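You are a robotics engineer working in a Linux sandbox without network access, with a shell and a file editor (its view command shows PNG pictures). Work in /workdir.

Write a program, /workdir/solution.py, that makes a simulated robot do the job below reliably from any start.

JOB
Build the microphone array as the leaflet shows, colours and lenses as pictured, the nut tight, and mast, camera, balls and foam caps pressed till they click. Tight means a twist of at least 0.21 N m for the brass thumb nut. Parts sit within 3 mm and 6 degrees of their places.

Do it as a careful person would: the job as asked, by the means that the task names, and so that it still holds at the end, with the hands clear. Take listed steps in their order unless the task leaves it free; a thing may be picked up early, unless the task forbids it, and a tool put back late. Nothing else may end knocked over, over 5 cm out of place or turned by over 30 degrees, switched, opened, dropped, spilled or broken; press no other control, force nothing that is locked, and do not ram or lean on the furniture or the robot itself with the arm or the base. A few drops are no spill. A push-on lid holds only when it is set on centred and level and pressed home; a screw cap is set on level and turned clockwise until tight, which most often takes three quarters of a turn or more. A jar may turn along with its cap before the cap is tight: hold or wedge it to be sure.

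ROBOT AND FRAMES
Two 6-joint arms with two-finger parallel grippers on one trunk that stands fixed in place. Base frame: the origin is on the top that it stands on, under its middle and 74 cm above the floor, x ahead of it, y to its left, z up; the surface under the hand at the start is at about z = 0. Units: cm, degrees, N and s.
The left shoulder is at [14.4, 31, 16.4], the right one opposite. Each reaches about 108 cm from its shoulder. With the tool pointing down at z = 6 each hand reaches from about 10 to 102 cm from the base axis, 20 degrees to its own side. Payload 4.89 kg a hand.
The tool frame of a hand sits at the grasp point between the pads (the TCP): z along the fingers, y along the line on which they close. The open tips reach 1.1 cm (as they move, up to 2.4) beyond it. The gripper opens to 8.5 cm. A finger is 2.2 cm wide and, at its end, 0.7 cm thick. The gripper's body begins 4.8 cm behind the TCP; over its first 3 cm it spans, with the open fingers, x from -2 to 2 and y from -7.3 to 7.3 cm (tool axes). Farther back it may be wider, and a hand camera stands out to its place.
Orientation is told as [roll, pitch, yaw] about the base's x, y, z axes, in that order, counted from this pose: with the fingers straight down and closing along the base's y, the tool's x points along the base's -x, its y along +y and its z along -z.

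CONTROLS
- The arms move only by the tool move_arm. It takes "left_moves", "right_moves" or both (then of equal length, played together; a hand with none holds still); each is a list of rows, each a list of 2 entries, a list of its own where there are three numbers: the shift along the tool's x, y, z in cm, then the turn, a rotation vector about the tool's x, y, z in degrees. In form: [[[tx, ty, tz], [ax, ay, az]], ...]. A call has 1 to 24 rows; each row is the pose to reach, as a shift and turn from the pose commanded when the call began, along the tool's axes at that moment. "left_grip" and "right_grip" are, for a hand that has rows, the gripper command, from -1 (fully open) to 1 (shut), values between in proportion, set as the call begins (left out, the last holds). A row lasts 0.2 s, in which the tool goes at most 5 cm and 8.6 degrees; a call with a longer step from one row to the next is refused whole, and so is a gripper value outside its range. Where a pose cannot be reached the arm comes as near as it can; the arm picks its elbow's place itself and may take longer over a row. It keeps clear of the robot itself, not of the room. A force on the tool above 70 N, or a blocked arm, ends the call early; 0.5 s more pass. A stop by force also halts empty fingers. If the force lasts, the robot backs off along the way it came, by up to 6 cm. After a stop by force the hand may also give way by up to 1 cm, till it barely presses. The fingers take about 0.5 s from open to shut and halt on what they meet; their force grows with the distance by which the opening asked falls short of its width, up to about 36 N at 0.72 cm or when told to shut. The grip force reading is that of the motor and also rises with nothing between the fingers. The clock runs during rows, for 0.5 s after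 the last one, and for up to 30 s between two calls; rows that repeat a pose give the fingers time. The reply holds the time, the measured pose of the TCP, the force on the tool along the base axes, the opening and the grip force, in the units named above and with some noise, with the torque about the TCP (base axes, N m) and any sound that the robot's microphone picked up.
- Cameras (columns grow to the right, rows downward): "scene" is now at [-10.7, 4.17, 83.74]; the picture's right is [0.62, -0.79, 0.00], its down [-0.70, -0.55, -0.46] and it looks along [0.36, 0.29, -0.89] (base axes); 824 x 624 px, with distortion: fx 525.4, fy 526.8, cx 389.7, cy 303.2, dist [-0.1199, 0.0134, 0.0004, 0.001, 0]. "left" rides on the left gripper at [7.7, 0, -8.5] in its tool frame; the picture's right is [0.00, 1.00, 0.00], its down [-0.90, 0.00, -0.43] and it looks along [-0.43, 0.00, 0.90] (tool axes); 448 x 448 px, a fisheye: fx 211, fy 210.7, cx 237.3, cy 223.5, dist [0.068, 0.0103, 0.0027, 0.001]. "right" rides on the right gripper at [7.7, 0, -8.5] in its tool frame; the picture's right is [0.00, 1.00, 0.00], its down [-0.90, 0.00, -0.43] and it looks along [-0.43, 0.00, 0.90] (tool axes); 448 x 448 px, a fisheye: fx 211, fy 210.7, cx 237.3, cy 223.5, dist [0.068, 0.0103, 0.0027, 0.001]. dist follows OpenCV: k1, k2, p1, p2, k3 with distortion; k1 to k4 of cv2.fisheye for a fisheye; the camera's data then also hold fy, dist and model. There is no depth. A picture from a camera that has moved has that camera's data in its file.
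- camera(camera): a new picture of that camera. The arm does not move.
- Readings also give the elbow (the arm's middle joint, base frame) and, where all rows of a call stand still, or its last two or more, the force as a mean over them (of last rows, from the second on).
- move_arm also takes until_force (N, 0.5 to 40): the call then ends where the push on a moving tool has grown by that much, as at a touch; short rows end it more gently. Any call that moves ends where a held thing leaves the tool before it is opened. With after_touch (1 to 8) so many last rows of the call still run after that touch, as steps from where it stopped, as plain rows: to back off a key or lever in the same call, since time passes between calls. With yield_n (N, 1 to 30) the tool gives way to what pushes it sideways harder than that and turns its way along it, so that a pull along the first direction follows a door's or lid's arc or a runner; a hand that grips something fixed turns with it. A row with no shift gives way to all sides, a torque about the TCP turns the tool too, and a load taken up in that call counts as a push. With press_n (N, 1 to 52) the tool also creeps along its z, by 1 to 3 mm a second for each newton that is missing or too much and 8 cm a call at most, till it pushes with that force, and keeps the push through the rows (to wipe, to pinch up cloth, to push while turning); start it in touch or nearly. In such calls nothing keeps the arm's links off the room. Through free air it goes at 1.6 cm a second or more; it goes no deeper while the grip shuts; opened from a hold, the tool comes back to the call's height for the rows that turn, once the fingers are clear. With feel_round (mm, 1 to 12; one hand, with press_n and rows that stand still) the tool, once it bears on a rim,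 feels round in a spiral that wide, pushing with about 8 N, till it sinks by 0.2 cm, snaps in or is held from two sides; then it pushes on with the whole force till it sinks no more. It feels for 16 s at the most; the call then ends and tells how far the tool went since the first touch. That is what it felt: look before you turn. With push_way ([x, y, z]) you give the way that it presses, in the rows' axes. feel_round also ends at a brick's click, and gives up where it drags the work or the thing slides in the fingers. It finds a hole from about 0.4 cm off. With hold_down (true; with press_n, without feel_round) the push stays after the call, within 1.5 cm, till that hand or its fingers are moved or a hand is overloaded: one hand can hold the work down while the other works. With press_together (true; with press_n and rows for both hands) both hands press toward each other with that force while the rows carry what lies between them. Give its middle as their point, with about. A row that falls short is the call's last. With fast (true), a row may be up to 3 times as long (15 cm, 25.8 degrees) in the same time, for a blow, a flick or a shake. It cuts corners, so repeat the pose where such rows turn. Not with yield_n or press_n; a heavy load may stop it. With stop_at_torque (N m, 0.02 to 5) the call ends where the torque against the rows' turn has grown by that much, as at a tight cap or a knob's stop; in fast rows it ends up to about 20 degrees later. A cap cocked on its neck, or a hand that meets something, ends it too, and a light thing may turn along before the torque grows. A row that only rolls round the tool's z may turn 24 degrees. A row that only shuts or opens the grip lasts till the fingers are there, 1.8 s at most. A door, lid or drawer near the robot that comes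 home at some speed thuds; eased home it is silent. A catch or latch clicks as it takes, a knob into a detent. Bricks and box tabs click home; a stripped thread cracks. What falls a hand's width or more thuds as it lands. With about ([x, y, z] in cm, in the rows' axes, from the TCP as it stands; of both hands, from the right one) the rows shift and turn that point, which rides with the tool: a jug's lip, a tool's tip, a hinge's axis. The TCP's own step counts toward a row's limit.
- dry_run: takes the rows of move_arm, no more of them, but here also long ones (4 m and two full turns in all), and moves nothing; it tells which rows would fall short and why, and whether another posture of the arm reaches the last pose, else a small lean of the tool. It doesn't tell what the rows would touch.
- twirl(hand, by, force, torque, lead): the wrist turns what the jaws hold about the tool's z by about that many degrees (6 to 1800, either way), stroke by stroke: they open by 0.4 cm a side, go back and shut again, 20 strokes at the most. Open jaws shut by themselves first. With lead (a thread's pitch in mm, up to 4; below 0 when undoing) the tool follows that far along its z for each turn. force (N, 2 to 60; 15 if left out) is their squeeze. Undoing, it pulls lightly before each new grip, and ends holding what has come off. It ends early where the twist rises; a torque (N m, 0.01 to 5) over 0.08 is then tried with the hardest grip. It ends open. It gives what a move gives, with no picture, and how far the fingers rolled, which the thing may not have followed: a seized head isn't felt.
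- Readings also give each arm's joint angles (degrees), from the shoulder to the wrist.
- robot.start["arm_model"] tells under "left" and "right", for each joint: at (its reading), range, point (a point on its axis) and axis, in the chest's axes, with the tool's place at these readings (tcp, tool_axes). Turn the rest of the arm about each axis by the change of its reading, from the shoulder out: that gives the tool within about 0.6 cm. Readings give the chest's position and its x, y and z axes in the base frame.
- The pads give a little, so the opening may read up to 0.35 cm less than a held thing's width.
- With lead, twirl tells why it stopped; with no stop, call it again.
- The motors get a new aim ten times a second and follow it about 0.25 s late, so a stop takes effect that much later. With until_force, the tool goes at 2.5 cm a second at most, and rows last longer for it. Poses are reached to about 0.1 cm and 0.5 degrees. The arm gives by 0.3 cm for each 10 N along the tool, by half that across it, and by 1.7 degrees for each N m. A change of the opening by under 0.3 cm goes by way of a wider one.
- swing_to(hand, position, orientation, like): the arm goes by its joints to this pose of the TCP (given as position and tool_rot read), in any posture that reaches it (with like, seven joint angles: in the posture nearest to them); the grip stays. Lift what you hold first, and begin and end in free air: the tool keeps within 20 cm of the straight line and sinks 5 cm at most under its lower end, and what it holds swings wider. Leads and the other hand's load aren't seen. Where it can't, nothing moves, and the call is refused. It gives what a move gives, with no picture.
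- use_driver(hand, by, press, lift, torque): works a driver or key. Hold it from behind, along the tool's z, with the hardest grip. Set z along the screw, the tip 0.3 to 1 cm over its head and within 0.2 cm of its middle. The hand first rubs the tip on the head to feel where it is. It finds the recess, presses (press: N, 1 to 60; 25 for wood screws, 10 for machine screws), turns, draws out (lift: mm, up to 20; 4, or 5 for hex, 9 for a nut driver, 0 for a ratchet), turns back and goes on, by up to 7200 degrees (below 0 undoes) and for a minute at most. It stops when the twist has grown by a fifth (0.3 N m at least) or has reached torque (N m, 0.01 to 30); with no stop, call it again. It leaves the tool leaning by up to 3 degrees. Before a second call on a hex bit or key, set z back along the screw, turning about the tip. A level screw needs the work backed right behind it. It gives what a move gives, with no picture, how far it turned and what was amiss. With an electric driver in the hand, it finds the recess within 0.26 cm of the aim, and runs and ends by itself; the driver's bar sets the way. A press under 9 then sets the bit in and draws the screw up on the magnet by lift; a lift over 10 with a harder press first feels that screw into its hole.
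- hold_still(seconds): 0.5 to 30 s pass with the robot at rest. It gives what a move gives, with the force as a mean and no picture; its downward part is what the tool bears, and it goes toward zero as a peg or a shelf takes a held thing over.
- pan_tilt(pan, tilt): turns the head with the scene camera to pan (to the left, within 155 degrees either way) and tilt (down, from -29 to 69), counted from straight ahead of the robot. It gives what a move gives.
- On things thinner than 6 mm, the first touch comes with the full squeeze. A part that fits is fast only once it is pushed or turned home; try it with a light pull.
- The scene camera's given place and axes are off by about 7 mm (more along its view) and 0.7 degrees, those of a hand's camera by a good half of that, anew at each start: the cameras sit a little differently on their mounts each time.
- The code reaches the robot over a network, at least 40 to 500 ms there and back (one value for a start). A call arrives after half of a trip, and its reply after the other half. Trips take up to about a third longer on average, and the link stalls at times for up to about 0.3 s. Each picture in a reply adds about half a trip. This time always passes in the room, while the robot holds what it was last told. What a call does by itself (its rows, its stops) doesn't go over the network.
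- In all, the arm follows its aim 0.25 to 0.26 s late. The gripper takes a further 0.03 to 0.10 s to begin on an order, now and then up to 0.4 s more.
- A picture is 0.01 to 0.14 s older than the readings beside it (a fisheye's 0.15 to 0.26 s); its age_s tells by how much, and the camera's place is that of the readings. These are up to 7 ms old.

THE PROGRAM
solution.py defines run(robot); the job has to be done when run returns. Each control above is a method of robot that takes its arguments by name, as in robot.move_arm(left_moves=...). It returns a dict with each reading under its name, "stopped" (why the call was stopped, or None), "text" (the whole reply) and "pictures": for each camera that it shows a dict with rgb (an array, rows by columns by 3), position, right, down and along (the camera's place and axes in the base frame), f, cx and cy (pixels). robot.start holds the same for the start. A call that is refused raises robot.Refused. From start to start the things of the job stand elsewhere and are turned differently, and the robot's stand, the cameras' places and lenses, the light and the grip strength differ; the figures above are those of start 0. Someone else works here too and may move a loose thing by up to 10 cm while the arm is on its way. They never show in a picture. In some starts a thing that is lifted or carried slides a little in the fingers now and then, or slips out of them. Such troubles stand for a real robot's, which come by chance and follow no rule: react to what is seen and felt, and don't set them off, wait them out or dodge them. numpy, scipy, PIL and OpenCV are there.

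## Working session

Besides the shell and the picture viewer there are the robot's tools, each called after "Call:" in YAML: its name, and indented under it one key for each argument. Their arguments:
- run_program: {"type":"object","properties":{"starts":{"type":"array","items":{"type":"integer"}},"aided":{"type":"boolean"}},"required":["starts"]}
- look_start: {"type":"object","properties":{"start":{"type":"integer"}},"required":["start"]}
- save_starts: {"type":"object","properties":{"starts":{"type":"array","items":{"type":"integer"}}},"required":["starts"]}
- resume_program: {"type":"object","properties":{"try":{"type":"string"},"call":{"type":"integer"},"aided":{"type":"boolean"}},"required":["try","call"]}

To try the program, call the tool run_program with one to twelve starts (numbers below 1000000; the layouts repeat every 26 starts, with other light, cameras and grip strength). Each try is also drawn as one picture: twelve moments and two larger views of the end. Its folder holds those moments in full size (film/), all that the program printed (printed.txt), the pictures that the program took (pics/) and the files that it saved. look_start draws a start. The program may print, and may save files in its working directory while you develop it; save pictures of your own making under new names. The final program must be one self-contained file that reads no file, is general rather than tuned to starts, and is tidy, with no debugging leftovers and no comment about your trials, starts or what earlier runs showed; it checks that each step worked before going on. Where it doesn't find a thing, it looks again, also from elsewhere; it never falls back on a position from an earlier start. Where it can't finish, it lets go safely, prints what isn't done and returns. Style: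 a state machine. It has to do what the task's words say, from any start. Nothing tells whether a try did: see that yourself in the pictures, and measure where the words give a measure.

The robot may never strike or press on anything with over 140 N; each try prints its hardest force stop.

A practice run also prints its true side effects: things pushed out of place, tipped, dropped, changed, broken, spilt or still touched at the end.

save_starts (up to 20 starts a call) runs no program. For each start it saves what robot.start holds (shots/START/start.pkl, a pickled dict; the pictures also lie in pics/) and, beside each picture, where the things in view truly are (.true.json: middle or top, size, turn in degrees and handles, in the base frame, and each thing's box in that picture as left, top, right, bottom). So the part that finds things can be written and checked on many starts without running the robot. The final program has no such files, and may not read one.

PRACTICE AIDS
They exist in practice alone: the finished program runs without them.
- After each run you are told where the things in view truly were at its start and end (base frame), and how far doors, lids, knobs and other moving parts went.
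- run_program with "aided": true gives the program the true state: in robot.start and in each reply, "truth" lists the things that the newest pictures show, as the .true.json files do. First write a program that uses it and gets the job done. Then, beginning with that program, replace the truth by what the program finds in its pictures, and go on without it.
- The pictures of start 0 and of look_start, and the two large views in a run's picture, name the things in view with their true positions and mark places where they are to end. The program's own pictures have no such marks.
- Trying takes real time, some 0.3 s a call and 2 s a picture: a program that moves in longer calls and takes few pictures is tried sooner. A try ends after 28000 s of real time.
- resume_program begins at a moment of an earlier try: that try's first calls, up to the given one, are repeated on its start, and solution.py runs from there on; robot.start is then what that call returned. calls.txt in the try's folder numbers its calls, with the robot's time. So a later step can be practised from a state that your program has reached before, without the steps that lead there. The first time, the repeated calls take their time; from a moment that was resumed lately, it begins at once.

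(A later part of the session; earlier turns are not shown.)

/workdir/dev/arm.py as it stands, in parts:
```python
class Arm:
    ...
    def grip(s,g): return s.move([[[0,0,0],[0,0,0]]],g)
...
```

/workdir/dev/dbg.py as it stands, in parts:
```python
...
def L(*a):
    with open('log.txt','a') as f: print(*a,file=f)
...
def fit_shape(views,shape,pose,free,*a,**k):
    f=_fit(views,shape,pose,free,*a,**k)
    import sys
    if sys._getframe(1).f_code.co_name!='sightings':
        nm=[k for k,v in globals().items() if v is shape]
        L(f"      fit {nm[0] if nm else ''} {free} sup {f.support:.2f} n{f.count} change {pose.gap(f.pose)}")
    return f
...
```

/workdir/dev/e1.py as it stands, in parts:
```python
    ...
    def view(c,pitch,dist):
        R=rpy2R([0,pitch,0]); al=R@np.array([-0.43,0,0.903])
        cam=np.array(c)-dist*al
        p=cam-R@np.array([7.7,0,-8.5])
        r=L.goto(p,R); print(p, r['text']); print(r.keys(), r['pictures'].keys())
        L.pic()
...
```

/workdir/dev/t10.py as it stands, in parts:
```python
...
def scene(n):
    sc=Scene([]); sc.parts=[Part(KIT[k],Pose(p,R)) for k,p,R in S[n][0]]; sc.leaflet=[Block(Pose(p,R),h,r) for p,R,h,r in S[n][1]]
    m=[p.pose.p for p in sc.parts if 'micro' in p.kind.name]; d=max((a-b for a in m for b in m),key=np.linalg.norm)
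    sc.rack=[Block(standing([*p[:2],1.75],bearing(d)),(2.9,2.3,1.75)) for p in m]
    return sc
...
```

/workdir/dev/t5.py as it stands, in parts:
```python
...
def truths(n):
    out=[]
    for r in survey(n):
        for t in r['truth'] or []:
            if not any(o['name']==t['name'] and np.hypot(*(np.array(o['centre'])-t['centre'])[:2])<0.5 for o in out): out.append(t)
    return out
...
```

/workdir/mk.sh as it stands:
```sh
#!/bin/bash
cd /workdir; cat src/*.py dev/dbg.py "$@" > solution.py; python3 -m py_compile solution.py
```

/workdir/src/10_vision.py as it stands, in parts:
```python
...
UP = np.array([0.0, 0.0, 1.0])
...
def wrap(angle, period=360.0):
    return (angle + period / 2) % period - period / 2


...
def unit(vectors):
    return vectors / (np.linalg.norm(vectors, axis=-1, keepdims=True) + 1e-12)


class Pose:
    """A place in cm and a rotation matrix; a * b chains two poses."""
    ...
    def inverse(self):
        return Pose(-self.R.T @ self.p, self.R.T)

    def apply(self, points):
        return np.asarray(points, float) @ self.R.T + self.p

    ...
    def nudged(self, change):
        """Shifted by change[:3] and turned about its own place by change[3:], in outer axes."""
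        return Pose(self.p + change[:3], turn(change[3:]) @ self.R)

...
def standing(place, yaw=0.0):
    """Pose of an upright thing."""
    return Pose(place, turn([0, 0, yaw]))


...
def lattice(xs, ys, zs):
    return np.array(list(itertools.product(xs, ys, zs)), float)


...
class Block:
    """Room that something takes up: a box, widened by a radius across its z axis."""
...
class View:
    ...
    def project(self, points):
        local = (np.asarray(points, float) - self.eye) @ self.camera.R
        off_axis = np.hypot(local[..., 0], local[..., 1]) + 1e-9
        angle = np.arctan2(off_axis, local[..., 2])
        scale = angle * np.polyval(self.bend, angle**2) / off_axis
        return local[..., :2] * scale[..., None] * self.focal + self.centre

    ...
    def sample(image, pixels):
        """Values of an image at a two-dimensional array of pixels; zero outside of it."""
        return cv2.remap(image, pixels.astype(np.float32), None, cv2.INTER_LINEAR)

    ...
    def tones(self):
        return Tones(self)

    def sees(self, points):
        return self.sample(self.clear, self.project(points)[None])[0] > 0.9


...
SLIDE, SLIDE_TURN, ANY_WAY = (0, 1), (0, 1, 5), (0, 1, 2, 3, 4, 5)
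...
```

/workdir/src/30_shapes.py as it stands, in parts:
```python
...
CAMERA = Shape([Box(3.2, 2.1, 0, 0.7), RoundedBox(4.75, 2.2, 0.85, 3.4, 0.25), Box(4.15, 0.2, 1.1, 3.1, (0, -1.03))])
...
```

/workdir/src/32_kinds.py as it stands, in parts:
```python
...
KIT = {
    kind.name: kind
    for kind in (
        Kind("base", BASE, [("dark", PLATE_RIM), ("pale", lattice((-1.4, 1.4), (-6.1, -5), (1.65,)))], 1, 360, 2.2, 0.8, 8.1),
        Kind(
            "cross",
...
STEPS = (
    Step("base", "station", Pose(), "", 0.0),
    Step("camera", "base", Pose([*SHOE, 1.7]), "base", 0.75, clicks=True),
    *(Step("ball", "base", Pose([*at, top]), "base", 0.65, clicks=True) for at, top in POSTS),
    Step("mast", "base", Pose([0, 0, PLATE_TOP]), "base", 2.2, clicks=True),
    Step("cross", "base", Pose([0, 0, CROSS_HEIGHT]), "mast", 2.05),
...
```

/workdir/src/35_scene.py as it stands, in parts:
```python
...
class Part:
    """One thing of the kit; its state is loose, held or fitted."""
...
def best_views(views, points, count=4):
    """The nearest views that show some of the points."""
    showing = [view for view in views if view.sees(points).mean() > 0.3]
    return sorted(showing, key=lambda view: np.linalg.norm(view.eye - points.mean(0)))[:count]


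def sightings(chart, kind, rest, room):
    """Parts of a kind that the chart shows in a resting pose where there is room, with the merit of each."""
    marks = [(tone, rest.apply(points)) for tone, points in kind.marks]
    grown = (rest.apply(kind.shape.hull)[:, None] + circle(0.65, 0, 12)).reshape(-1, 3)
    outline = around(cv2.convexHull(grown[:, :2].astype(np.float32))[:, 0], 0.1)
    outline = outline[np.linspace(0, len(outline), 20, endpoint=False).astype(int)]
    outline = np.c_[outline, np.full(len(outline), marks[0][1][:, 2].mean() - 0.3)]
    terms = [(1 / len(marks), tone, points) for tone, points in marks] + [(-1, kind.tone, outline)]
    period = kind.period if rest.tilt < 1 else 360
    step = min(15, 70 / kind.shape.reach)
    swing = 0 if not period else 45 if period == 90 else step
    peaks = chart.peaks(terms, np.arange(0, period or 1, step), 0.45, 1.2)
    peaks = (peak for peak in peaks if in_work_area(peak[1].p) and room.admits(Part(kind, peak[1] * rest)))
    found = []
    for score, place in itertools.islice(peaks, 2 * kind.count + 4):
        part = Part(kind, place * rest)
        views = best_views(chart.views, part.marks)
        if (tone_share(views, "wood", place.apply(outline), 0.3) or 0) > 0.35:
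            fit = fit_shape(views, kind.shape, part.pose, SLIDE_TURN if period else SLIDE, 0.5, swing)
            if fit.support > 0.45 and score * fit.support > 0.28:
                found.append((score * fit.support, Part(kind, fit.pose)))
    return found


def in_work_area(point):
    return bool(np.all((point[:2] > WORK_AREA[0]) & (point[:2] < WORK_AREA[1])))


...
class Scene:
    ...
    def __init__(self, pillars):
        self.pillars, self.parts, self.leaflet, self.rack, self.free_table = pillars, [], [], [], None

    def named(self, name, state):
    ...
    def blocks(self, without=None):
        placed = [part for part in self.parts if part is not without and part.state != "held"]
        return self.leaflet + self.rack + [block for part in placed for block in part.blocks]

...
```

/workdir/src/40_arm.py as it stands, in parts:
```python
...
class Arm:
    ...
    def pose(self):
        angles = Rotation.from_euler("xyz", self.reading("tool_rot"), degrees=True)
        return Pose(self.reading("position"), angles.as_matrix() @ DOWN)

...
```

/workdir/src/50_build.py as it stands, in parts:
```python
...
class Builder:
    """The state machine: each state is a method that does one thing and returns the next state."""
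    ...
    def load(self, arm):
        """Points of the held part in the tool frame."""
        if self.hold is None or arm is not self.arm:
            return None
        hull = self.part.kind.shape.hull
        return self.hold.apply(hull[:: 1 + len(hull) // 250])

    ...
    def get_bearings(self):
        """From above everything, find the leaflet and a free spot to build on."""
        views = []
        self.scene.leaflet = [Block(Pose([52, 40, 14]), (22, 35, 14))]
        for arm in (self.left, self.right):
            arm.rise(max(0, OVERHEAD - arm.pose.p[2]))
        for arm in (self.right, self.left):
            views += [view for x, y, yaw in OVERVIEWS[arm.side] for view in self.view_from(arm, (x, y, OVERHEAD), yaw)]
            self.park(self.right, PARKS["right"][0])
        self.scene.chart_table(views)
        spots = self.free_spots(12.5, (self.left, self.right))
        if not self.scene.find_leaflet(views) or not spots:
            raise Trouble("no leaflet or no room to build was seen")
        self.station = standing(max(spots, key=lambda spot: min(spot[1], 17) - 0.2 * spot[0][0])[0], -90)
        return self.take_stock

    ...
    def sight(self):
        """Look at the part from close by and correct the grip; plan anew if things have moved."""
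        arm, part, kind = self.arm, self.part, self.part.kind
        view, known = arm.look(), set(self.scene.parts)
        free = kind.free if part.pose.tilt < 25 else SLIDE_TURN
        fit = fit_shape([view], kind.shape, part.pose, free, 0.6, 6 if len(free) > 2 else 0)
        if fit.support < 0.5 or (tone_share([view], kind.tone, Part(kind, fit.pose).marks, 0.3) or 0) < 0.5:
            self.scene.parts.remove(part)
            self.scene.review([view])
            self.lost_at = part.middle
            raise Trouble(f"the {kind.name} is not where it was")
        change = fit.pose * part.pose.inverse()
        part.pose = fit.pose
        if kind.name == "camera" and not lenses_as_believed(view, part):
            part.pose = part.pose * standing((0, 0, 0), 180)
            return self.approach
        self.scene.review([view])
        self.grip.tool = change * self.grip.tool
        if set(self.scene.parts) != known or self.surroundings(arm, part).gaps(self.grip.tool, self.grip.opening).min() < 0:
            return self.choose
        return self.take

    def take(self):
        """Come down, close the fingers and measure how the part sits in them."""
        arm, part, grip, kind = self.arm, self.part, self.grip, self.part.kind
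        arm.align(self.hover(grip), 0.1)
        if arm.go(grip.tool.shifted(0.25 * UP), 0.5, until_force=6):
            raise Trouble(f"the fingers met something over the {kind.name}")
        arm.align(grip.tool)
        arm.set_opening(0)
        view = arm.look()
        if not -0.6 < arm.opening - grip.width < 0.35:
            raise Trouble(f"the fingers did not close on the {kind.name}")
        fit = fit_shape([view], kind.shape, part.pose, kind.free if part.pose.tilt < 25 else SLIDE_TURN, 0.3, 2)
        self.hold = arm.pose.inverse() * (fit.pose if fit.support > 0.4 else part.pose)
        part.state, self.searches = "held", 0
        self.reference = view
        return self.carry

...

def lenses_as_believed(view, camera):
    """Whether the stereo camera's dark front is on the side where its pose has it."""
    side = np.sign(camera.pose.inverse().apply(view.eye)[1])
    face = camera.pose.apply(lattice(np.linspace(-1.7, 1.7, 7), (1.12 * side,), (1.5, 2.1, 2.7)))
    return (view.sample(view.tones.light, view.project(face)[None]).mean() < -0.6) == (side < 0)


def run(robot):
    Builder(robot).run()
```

View /workdir/m.png

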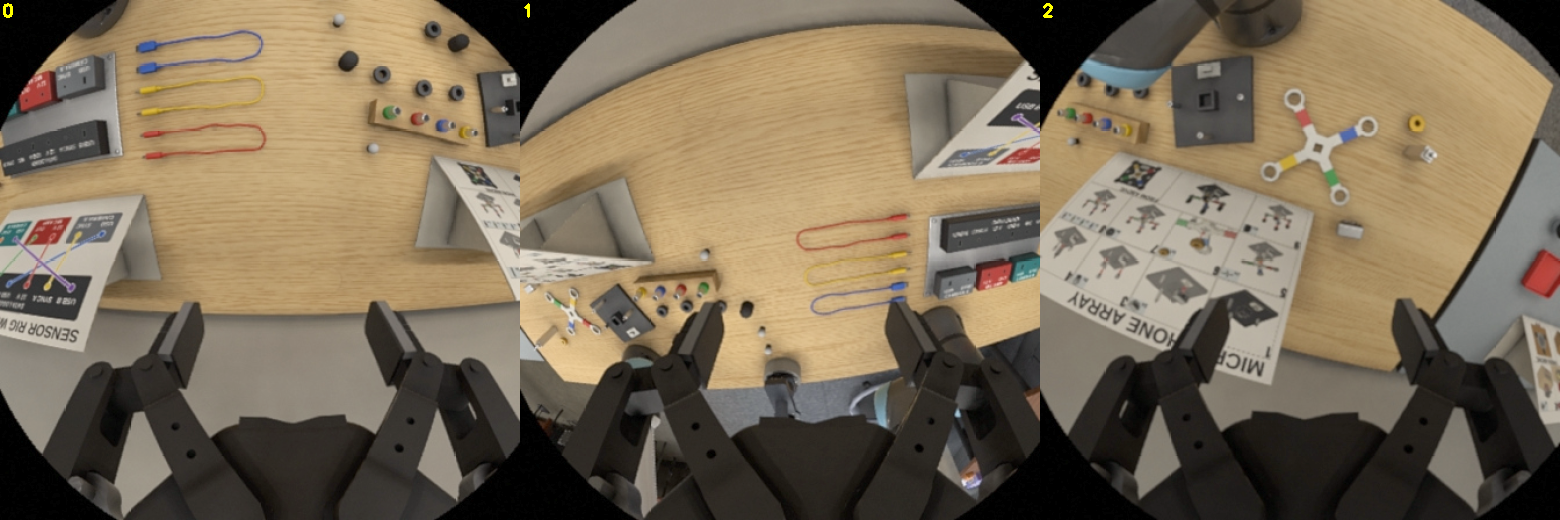

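```bash
cd /workdir && cat > dev/ed.py <<'EOF'
def sub(f,a,b,n=1):
    f='/workdir/src/'+f if '/' not in f else f
    s=open(f).read(); assert s.count(a)>=1,(f,a); open(f,'w').write(s.replace(a,b,n))
EOF
cat >> dev/dbg.py <<'EOF'

_RC=[0]; _RESUME=None
class _Robot:
    def __init__(s,r): s._r=r; s.start=r.start; s.Refused=r.Refused
    def __getattr__(s,n):
        f=getattr(s._r,n)
        def g(**k):
            _RC[0]+=1; r=f(**k)
            if n=='dry_run' and 'every row' not in r['text']: L('        dry',r['text'][r['text'].find('('):][:130])
            return r
        return g
_blk=lambda bs:[(b.pose.p,b.pose.R,b.half,b.radius) for b in bs]
_unblk=lambda bs:[Block(Pose(p,R),h,r) for p,R,h,r in bs]
_choose=Builder.choose
def _choose2(self):
    sc=self.scene
    snap=dict(call=_RC[0],parts=[(p.kind.name,p.pose.p,p.pose.R,p.state) for p in sc.parts],leaflet=_blk(sc.leaflet),rack=_blk(sc.rack),aside=_blk(sc.aside),free=sc.free_table,station=(self.station.p,self.station.R),mounts=(self.left.mounting,self.right.mounting),steps=len(self.steps),arm=self.arm.side)
    with open('snaps.pkl','ab') as f: pickle.dump(snap,f)
    L('   SNAP',_RC[0])
    return _choose(self)
_choose2.__name__='choose'; Builder.choose=_choose2
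def restore(robot,s):
    b=Builder(robot); sc=b.scene; _RC[0]=s['call']
    sc.parts=[Part(KIT[k],Pose(p,R),st) for k,p,R,st in s['parts']]; sc.leaflet=_unblk(s['leaflet']); sc.rack=_unblk(s['rack']); sc.aside=_unblk(s['aside']); sc.free_table=s['free']
    b.station=Pose(*s['station']); b.left.mounting,b.right.mounting=s['mounts']; b.steps=list(STEPS[len(STEPS)-s['steps']:]); b.arm=getattr(b,s['arm'])
    return b
def run(robot):
    robot=_Robot(robot)
    if _RESUME is None: return Builder(robot).run()
    import base64,zlib
    b=restore(robot,pickle.loads(zlib.decompress(base64.b64decode(_RESUME)))); b.get_bearings=b.choose
    if '_hook' in globals(): _hook(b)
    b.run()
EOF
cat > rs.sh <<'EOF'
#!/bin/bash
# rs.sh run call [extra files]: build a program that resumes from the snapshot at that call
cd /workdir; python3 - "$1" "$2" <<'PY'
import sys,glob,pickle,base64,zlib
f=open(glob.glob(f'runs/{sys.argv[1]}*/snaps.pkl')[0],'rb')
while True:
    s=pickle.load(f)
    if s['call']==int(sys.argv[2]): break
open('dev/_res.py','w').write('_RESUME=%r\n'%base64.b64encode(zlib.compress(pickle.dumps(s))))
PY
shift 2; ./mk.sh dev/_res.py "$@"
EOF
chmod +x rs.sh; python3 - <<'EOF'
from dev.ed import sub
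sub('35_scene.py','''        self.pillars, self.parts, self.leaflet, self.rack, self.free_table = pillars, [], [], [], None
''','''        self.pillars, self.parts, self.free_table = pillars, [], None
        self.leaflet, self.rack, self.aside = [], [], []
''')
sub('35_scene.py','return self.leaflet + self.rack + [block','return self.leaflet + self.rack + self.aside + [block')
sub('50_build.py','''        self.station = standing(max(spots, key=lambda spot: min(spot[1], 17) - 0.2 * spot[0][0])[0], -90)
''','''        spot, room = max(spots, key=lambda spot: min(spot[1], 17) - 0.2 * spot[0][0])
        self.station = standing(spot, -90)
        self.scene.aside = [Block(Pose([50, spot[1] - room - 42, 15]), (38, 40, 15))]
''')
sub('50_build.py','''        fit = fit_shape([view], kind.shape, part.pose, kind.free if part.pose.tilt < 25 else SLIDE_TURN, 0.3, 2)
        self.hold = arm.pose.inverse() * (fit.pose if fit.support > 0.4 else part.pose)
''','''        level = standing(grip.tool.p, grip.tool.yaw)
        squeezed = (level.inverse() * arm.pose).p[1] * level.R[:, 1]
        part.pose = part.pose.nudged(np.r_[squeezed, wrap(arm.pose.yaw - level.yaw) * UP])
        if kind.name == "camera":
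            part.pose = face_forward(view, part.pose)
        fit = fit_shape([view], kind.shape, part.pose, (0,), 0.25, basis=level.R)
        self.hold = arm.pose.inverse() * (fit.pose if fit.support > 0.4 else part.pose)
''')
sub('50_build.py','''        free = kind.free if part.pose.tilt < 25 else SLIDE_TURN
        fit''','''        free = kind.free if part.pose.tilt < 25 else SLIDE_TURN
        fit''')
sub('50_build.py','''        if kind.name == "camera" and not lenses_as_believed(view, part):
            part.pose = part.pose * standing((0, 0, 0), 180)
            return self.approach
''','')
s=open('src/50_build.py').read()
a=s.index('def lenses_as_believed'); b=s.index('def run(robot)')
open('src/50_build.py','w').write(s[:a]+s[b:])
sub('35_scene.py','''def in_work_area''','''def face_forward(view, pose):
    """The stereo camera's pose, turned about if the view shows its black front on the other side."""
    side = np.sign(pose.inverse().apply(view.eye)[1])
    face = pose.apply(lattice(np.linspace(-1.7, 1.7, 15), (1.12 * side,), np.linspace(1.5, 2.7, 5)))
    black = np.percentile(view.sample(view.tones.light, view.project(face)[None]), 30) < -0.88
    return pose * standing((0, 0, 0), 0 if black == (side < 0) else 180)


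def in_work_area''')
sub('50_build.py','''        free = kind.free if part.pose.tilt < 25 else SLIDE_TURN
        fit''','''        free = kind.free if part.pose.tilt < 25 else SLIDE_TURN
        if kind.name == "camera":
            part.pose = face_forward(view, part.pose)
        fit''')
EOF
python3 - <<'EOF'
from dev.t5 import *
for n in range(26):
    V=load(n); t=[t for t in truths(n) if 'stereo' in t['name']][0]
    P=standing(np.array(t['centre'])-[0,0,1.7],t['yaw']); out=[]
    for v in V:
        e=P.inverse().apply(v.eye)-[0,0,2]; side=np.sign(e[1]); c=abs(unit(e)[1])
        face=P.apply(lattice(np.linspace(-1.7,1.7,15),(1.12*side,),np.linspace(1.5,2.7,5)))
        if v.sees(face).all() and np.linalg.norm(e)<45:
            out.append((c/np.linalg.norm(e)*211*1.9,side,np.percentile(v.sample(v.tones.light,v.project(face)[None]),30)))
    print(n,t['yaw'],' '.join('%.0fpx%+d:%.2f'%o for o in sorted(out)[::-1][:4]))
EOF
```

```text
0 -81.0 7px-1:-1.22 6px-1:-1.06 6px-1:-1.18 5px-1:-1.12
1 -121.0 7px-1:-1.24 7px-1:-1.23 6px-1:-1.19 4px-1:-0.91
2 -118.0 7px-1:-1.24 6px-1:-1.30 6px-1:-1.11 5px-1:-0.97
3 -82.0 6px-1:-1.27 6px-1:-1.34 6px-1:-1.30 5px-1:-1.06
4 -95.0 7px-1:-1.29 7px-1:-1.20 6px-1:-1.25 6px-1:-1.21
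5 -76.0 7px-1:-1.25 6px-1:-1.09 6px-1:-1.28 5px-1:-1.14
6 -95.0 7px-1:-1.12 6px-1:-1.18 5px-1:-1.03 4px-1:-0.64
7 -128.0 7px-1:-1.12 6px-1:-1.07 6px-1:-1.07 4px-1:-0.76
8 -65.0 7px-1:-1.28 6px-1:-1.12 6px-1:-1.18 6px-1:-1.13
9 -88.0 6px-1:-1.14 5px-1:-1.01 3px-1:-0.56 2px+1:-0.63
10 -68.0 7px-1:-1.28 4px-1:-0.99 3px-1:-0.82 3px-1:-0.73
11 -62.0 5px-1:-1.17 4px+1:-0.51 3px-1:-0.41 2px-1:-0.85
12 -53.0 6px-1:-1.05 3px-1:-0.59 3px-1:-0.40 2px+1:-0.33
13 -113.0 6px-1:-1.20 3px-1:-0.72 3px+1:-0.52 2px-1:-0.56
14 -120.0 7px-1:-1.15 6px-1:-1.17 6px-1:-0.90 5px-1:-0.80
15 -82.0 7px-1:-1.27 6px-1:-1.16 6px-1:-1.09 5px-1:-0.83
16 -63.0 6px-1:-1.28 4px-1:-0.84 4px-1:-0.84 4px-1:-0.89
17 -117.0 7px-1:-1.18 6px-1:-1.22 5px-1:-0.88 4px+1:-0.42
18 -78.0 7px-1:-1.26 6px-1:-1.09 4px-1:-0.80 3px-1:-0.64
19 -81.0 7px-1:-1.21 6px-1:-1.16 5px-1:-1.01 4px-1:-0.92
20 -81.0 7px-1:-1.22 5px-1:-0.96 5px-1:-1.10 5px-1:-1.01
21 -81.0 7px-1:-1.30 7px-1:-1.25 6px-1:-1.18 5px-1:-0.95
22 -93.0 7px-1:-1.31 7px-1:-1.13 4px-1:-0.69 4px-1:-0.60
23 -59.0 6px-1:-1.25 4px-1:-0.83 4px-1:-0.83 4px-1:-0.83
24 -110.0 6px-1:-1.07 5px-1:-1.01 3px+1:-0.56 3px-1:-0.46
25 -120.0 6px-1:-1.25 5px-1:-0.98 3px-1:-0.72 1px+1:-0.40
```

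```bash
cd /workdir && python3 - <<'EOF'
from dev.ed import sub
sub('50_build.py','''        if kind.name == "camera":
            part.pose = face_forward(view, part.pose)
        fit = fit_shape([view], kind.shape, part.pose, free''','''        fit = fit_shape([view], kind.shape, part.pose, free''')
sub('50_build.py','face_forward(view, part.pose)','face_forward([view], part.pose)')
sub('35_scene.py','''def face_forward(view, pose):
    """The stereo camera's pose, turned about if the view shows its black front on the other side."""
''','''def face_forward(views, pose):
    """The stereo camera's pose, turned about if the best view of its sides shows the black front on the other one."""
    middle = pose.apply(CAMERA.middle)
    view = max(views, key=lambda view: abs((view.eye - middle) @ pose.R[:, 1]) / np.sum((view.eye - middle) ** 2))
''')
sub('35_scene.py','''            if fit.support > 0.45 and score * fit.support > 0.28:
''','''            if kind.name == "camera":
                facing = face_forward(best_views(chart.views, part.marks, 12), fit.pose)
                fit = fit_shape(views, kind.shape, facing, SLIDE_TURN, 0.2)
            if fit.support > 0.45 and score * fit.support > 0.28:
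''')
EOF
cat dev/t9.py; ./mk.sh
```

```text
from dev.t5 import *
import multiprocessing as mp
NM={'array base':'base','white cross':'cross','square mast':'mast','brass thumb nut':'nut','stereo camera':'camera','marker ball':'ball','rubber mount':'mount','round foam cap':'cap',**{c+' pencil microphone':c+' microphone' for c in RINGS}}
def job(n):
    V=load(n); T=truths(n); t=time.time(); out=[]
    sc=Scene([column((6,42),7.5,3),column((6,42),6.3,22.5),column((6,-42),6.3,22.5),column((0,0),5,80)])
    vs=V[1:7]+V[15:22]+[V[11]]
    sc.find_leaflet(vs); sc.review(vs); sc.chart_table(vs+V[7:15])
    msg=[]
    for p in sc.parts:
        m=min(T,key=lambda t:np.hypot(*(t['centre'][:2]-p.pose.p[:2]))); d=p.pose.p[:2]-m['centre'][:2]
        if np.hypot(*d)>0.7 or NM[m['name']]!=p.kind.name: msg.append((p.kind.name,p.pose.p[:2].round(),NM[m['name']] if np.hypot(*d)<2 else ''))
    miss=[t['name'] for t in T if not any(np.hypot(*(t['centre'][:2]-p.pose.p[:2]))<0.7 and NM[t['name']]==p.kind.name for p in sc.parts)]
    S,r=sc.free_table; ok=(S[:,0]>35)&(S[:,1]<20)&(S[:,1]>-30)
    print(n,'%.1fs'%(time.time()-t),len(sc.leaflet),'lack',[k.name for k in sc.lacking()],'miss',miss,msg,S[ok][r[ok].argmax()][:2],r[ok].max().round(1),flush=True)
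    return sc
if __name__=='__main__':
    cv2.setNumThreads(1)
    res=mp.Pool(2).map(job,range(26))
    pickle.dump([([(p.kind.name,p.pose.p,p.pose.R) for p in s.parts],[(b.pose.p,b.pose.R,b.half,b.radius) for b in s.leaflet],s.free_table) for s in res],open('dev/scenes.pkl','wb'))
```

Call:
run_program:
  starts: [0]
  aided: true

```text
start 0: the program ran to its end; ended at 98 s after 75 calls; force stops 0; side effects: none; picture: runs/028_start0/film.png
truly, at the start (base frame, cm): array base middle [24.4, 39.7, 3.4], turned -71.0 degrees; white cross middle [26.6, 60.1, 0.4], turned 0.0 degrees; rubber mount middle [24.9, 24.9, 0.9], turned -94.0 degrees; red pencil microphone middle [31.7, 15.1, 3.7], turned -94.0 degrees; rubber mount middle [14.1, 19.1, 0.9], turned -76.0 degrees; yellow pencil microphone middle [32.4, 25.5, 3.7], turned -94.0 degrees; rubber mount middle [25.5, 17.6, 0.9], turned -100.0 degrees; green pencil microphone middle [31.3, 9.9, 3.7], turned -94.0 degrees; rubber mount middle [24.4, 9.4, 0.9], turned -83.0 degrees; blue pencil microphone middle [32.0, 20.3, 3.7], turned -94.0 degrees; square mast middle [21.1, 75.5, 5.3], turned -101.0 degrees; brass thumb nut middle [16.0, 74.3, 0.8], turned -106.0 degrees; stereo camera middle [38.3, 70.4, 1.7], turned -81.0 degrees; round foam cap middle [8.8, 28.8, 1.9], turned -72.0 degrees; round foam cap middle [15.4, 24.5, 1.9], turned -73.0 degrees; round foam cap middle [6.6, 22.5, 1.9], turned -65.0 degrees
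truly, at the end (base frame, cm): array base middle [24.4, 39.7, 3.4], turned -71.0 degrees; white cross middle [26.6, 60.1, 0.4], turned 0.0 degrees; rubber mount middle [24.9, 24.9, 0.9], turned -94.0 degrees; red pencil microphone middle [31.7, 15.1, 3.7], turned -94.0 degrees; rubber mount middle [14.1, 19.1, 0.9], turned -76.0 degrees; yellow pencil microphone middle [32.4, 25.5, 3.7], turned -94.0 degrees; rubber mount middle [25.5, 17.6, 0.9], turned -100.0 degrees; green pencil microphone middle [31.3, 9.9, 3.7], turned -94.0 degrees; rubber mount middle [24.4, 9.4, 0.9], turned -83.0 degrees; blue pencil microphone middle [32.0, 20.3, 3.7], turned -94.0 degrees; square mast middle [21.1, 75.5, 5.3], turned -101.0 degrees; brass thumb nut middle [16.0, 74.3, 0.8], turned -106.0 degrees; round foam cap middle [8.8, 28.8, 1.9], turned -72.0 degrees; round foam cap middle [15.4, 24.5, 1.9], turned -73.0 degrees; round foam cap middle [6.6, 22.5, 1.9], turned -65.0 degrees; round foam cap middle [22.9, 3.4, 1.9], turned -51.0 degrees
take_stock: the right camera could not be calibrated
Not done: base, camera, ball, ball, ball, mast, cross, nut, mount, mount, mount, mount, red microphone, yellow microphone, green microphone, blue microphone, cap, cap, cap, cap
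```

```bash
cd /workdir && python3 - <<'EOF'
from dev.ed import sub
sub('50_build.py','''        self.scene.aside = [Block(Pose([50, spot[1] - room - 42, 15]), (38, 40, 15))]
''','''        self.scene.aside = [Block(Pose([x + 25, spot[1] - room - 42, 0]), (25, 40, top)) for x, top in ((15, 7), (36, 29))]
''')
EOF
./mk.sh
```

```text
(no output)
```

Call:
run_program:
  starts: [0]
  aided: true

```text
start 0: the program did not end by itself; ended at 16958 s after 13177 calls; force stops 0; side effects: none; picture: runs/029_start0/film.png
truly, at the start (base frame, cm): array base middle [24.4, 39.7, 3.4], turned -71.0 degrees; white cross middle [26.6, 60.1, 0.4], turned 0.0 degrees; rubber mount middle [24.9, 24.9, 0.9], turned -94.0 degrees; red pencil microphone middle [31.7, 15.1, 3.7], turned -94.0 degrees; rubber mount middle [14.1, 19.1, 0.9], turned -76.0 degrees; yellow pencil microphone middle [32.4, 25.5, 3.7], turned -94.0 degrees; rubber mount middle [25.5, 17.6, 0.9], turned -100.0 degrees; green pencil microphone middle [31.3, 9.9, 3.7], turned -94.0 degrees; rubber mount middle [24.4, 9.4, 0.9], turned -83.0 degrees; blue pencil microphone middle [32.0, 20.3, 3.7], turned -94.0 degrees; square mast middle [21.1, 75.5, 5.3], turned -101.0 degrees; brass thumb nut middle [16.0, 74.3, 0.8], turned -106.0 degrees; stereo camera middle [38.3, 70.4, 1.7], turned -81.0 degrees; round foam cap middle [8.8, 28.8, 1.9], turned -72.0 degrees; round foam cap middle [15.4, 24.5, 1.9], turned -73.0 degrees; round foam cap middle [6.6, 22.5, 1.9], turned -65.0 degrees
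truly, at the end (base frame, cm): array base middle [55.2, 1.6, 3.4], turned 0.0 degrees; white cross middle [26.6, 60.1, 0.4], turned 0.0 degrees; rubber mount middle [24.9, 24.9, 0.9], turned -94.0 degrees; red pencil microphone middle [31.7, 15.1, 3.7], turned -94.0 degrees; rubber mount middle [14.1, 19.1, 0.9], turned -76.0 degrees; yellow pencil microphone middle [32.4, 25.5, 3.7], turned -94.0 degrees; rubber mount middle [25.5, 17.6, 0.9], turned -100.0 degrees; green pencil microphone middle [31.3, 9.9, 3.7], turned -94.0 degrees; rubber mount middle [24.4, 9.4, 0.9], turned -83.0 degrees; blue pencil microphone middle [32.0, 20.3, 3.7], turned -94.0 degrees; square mast middle [21.1, 75.5, 5.3], turned -101.0 degrees; brass thumb nut middle [16.0, 74.3, 0.8], turned -106.0 degrees; stereo camera middle [38.3, 70.4, 1.7], turned -81.0 degrees; round foam cap middle [8.8, 28.8, 1.9], turned -72.0 degrees; round foam cap middle [15.4, 24.5, 1.9], turned -73.0 degrees; round foam cap middle [6.6, 22.5, 1.9], turned -65.0 degrees
```

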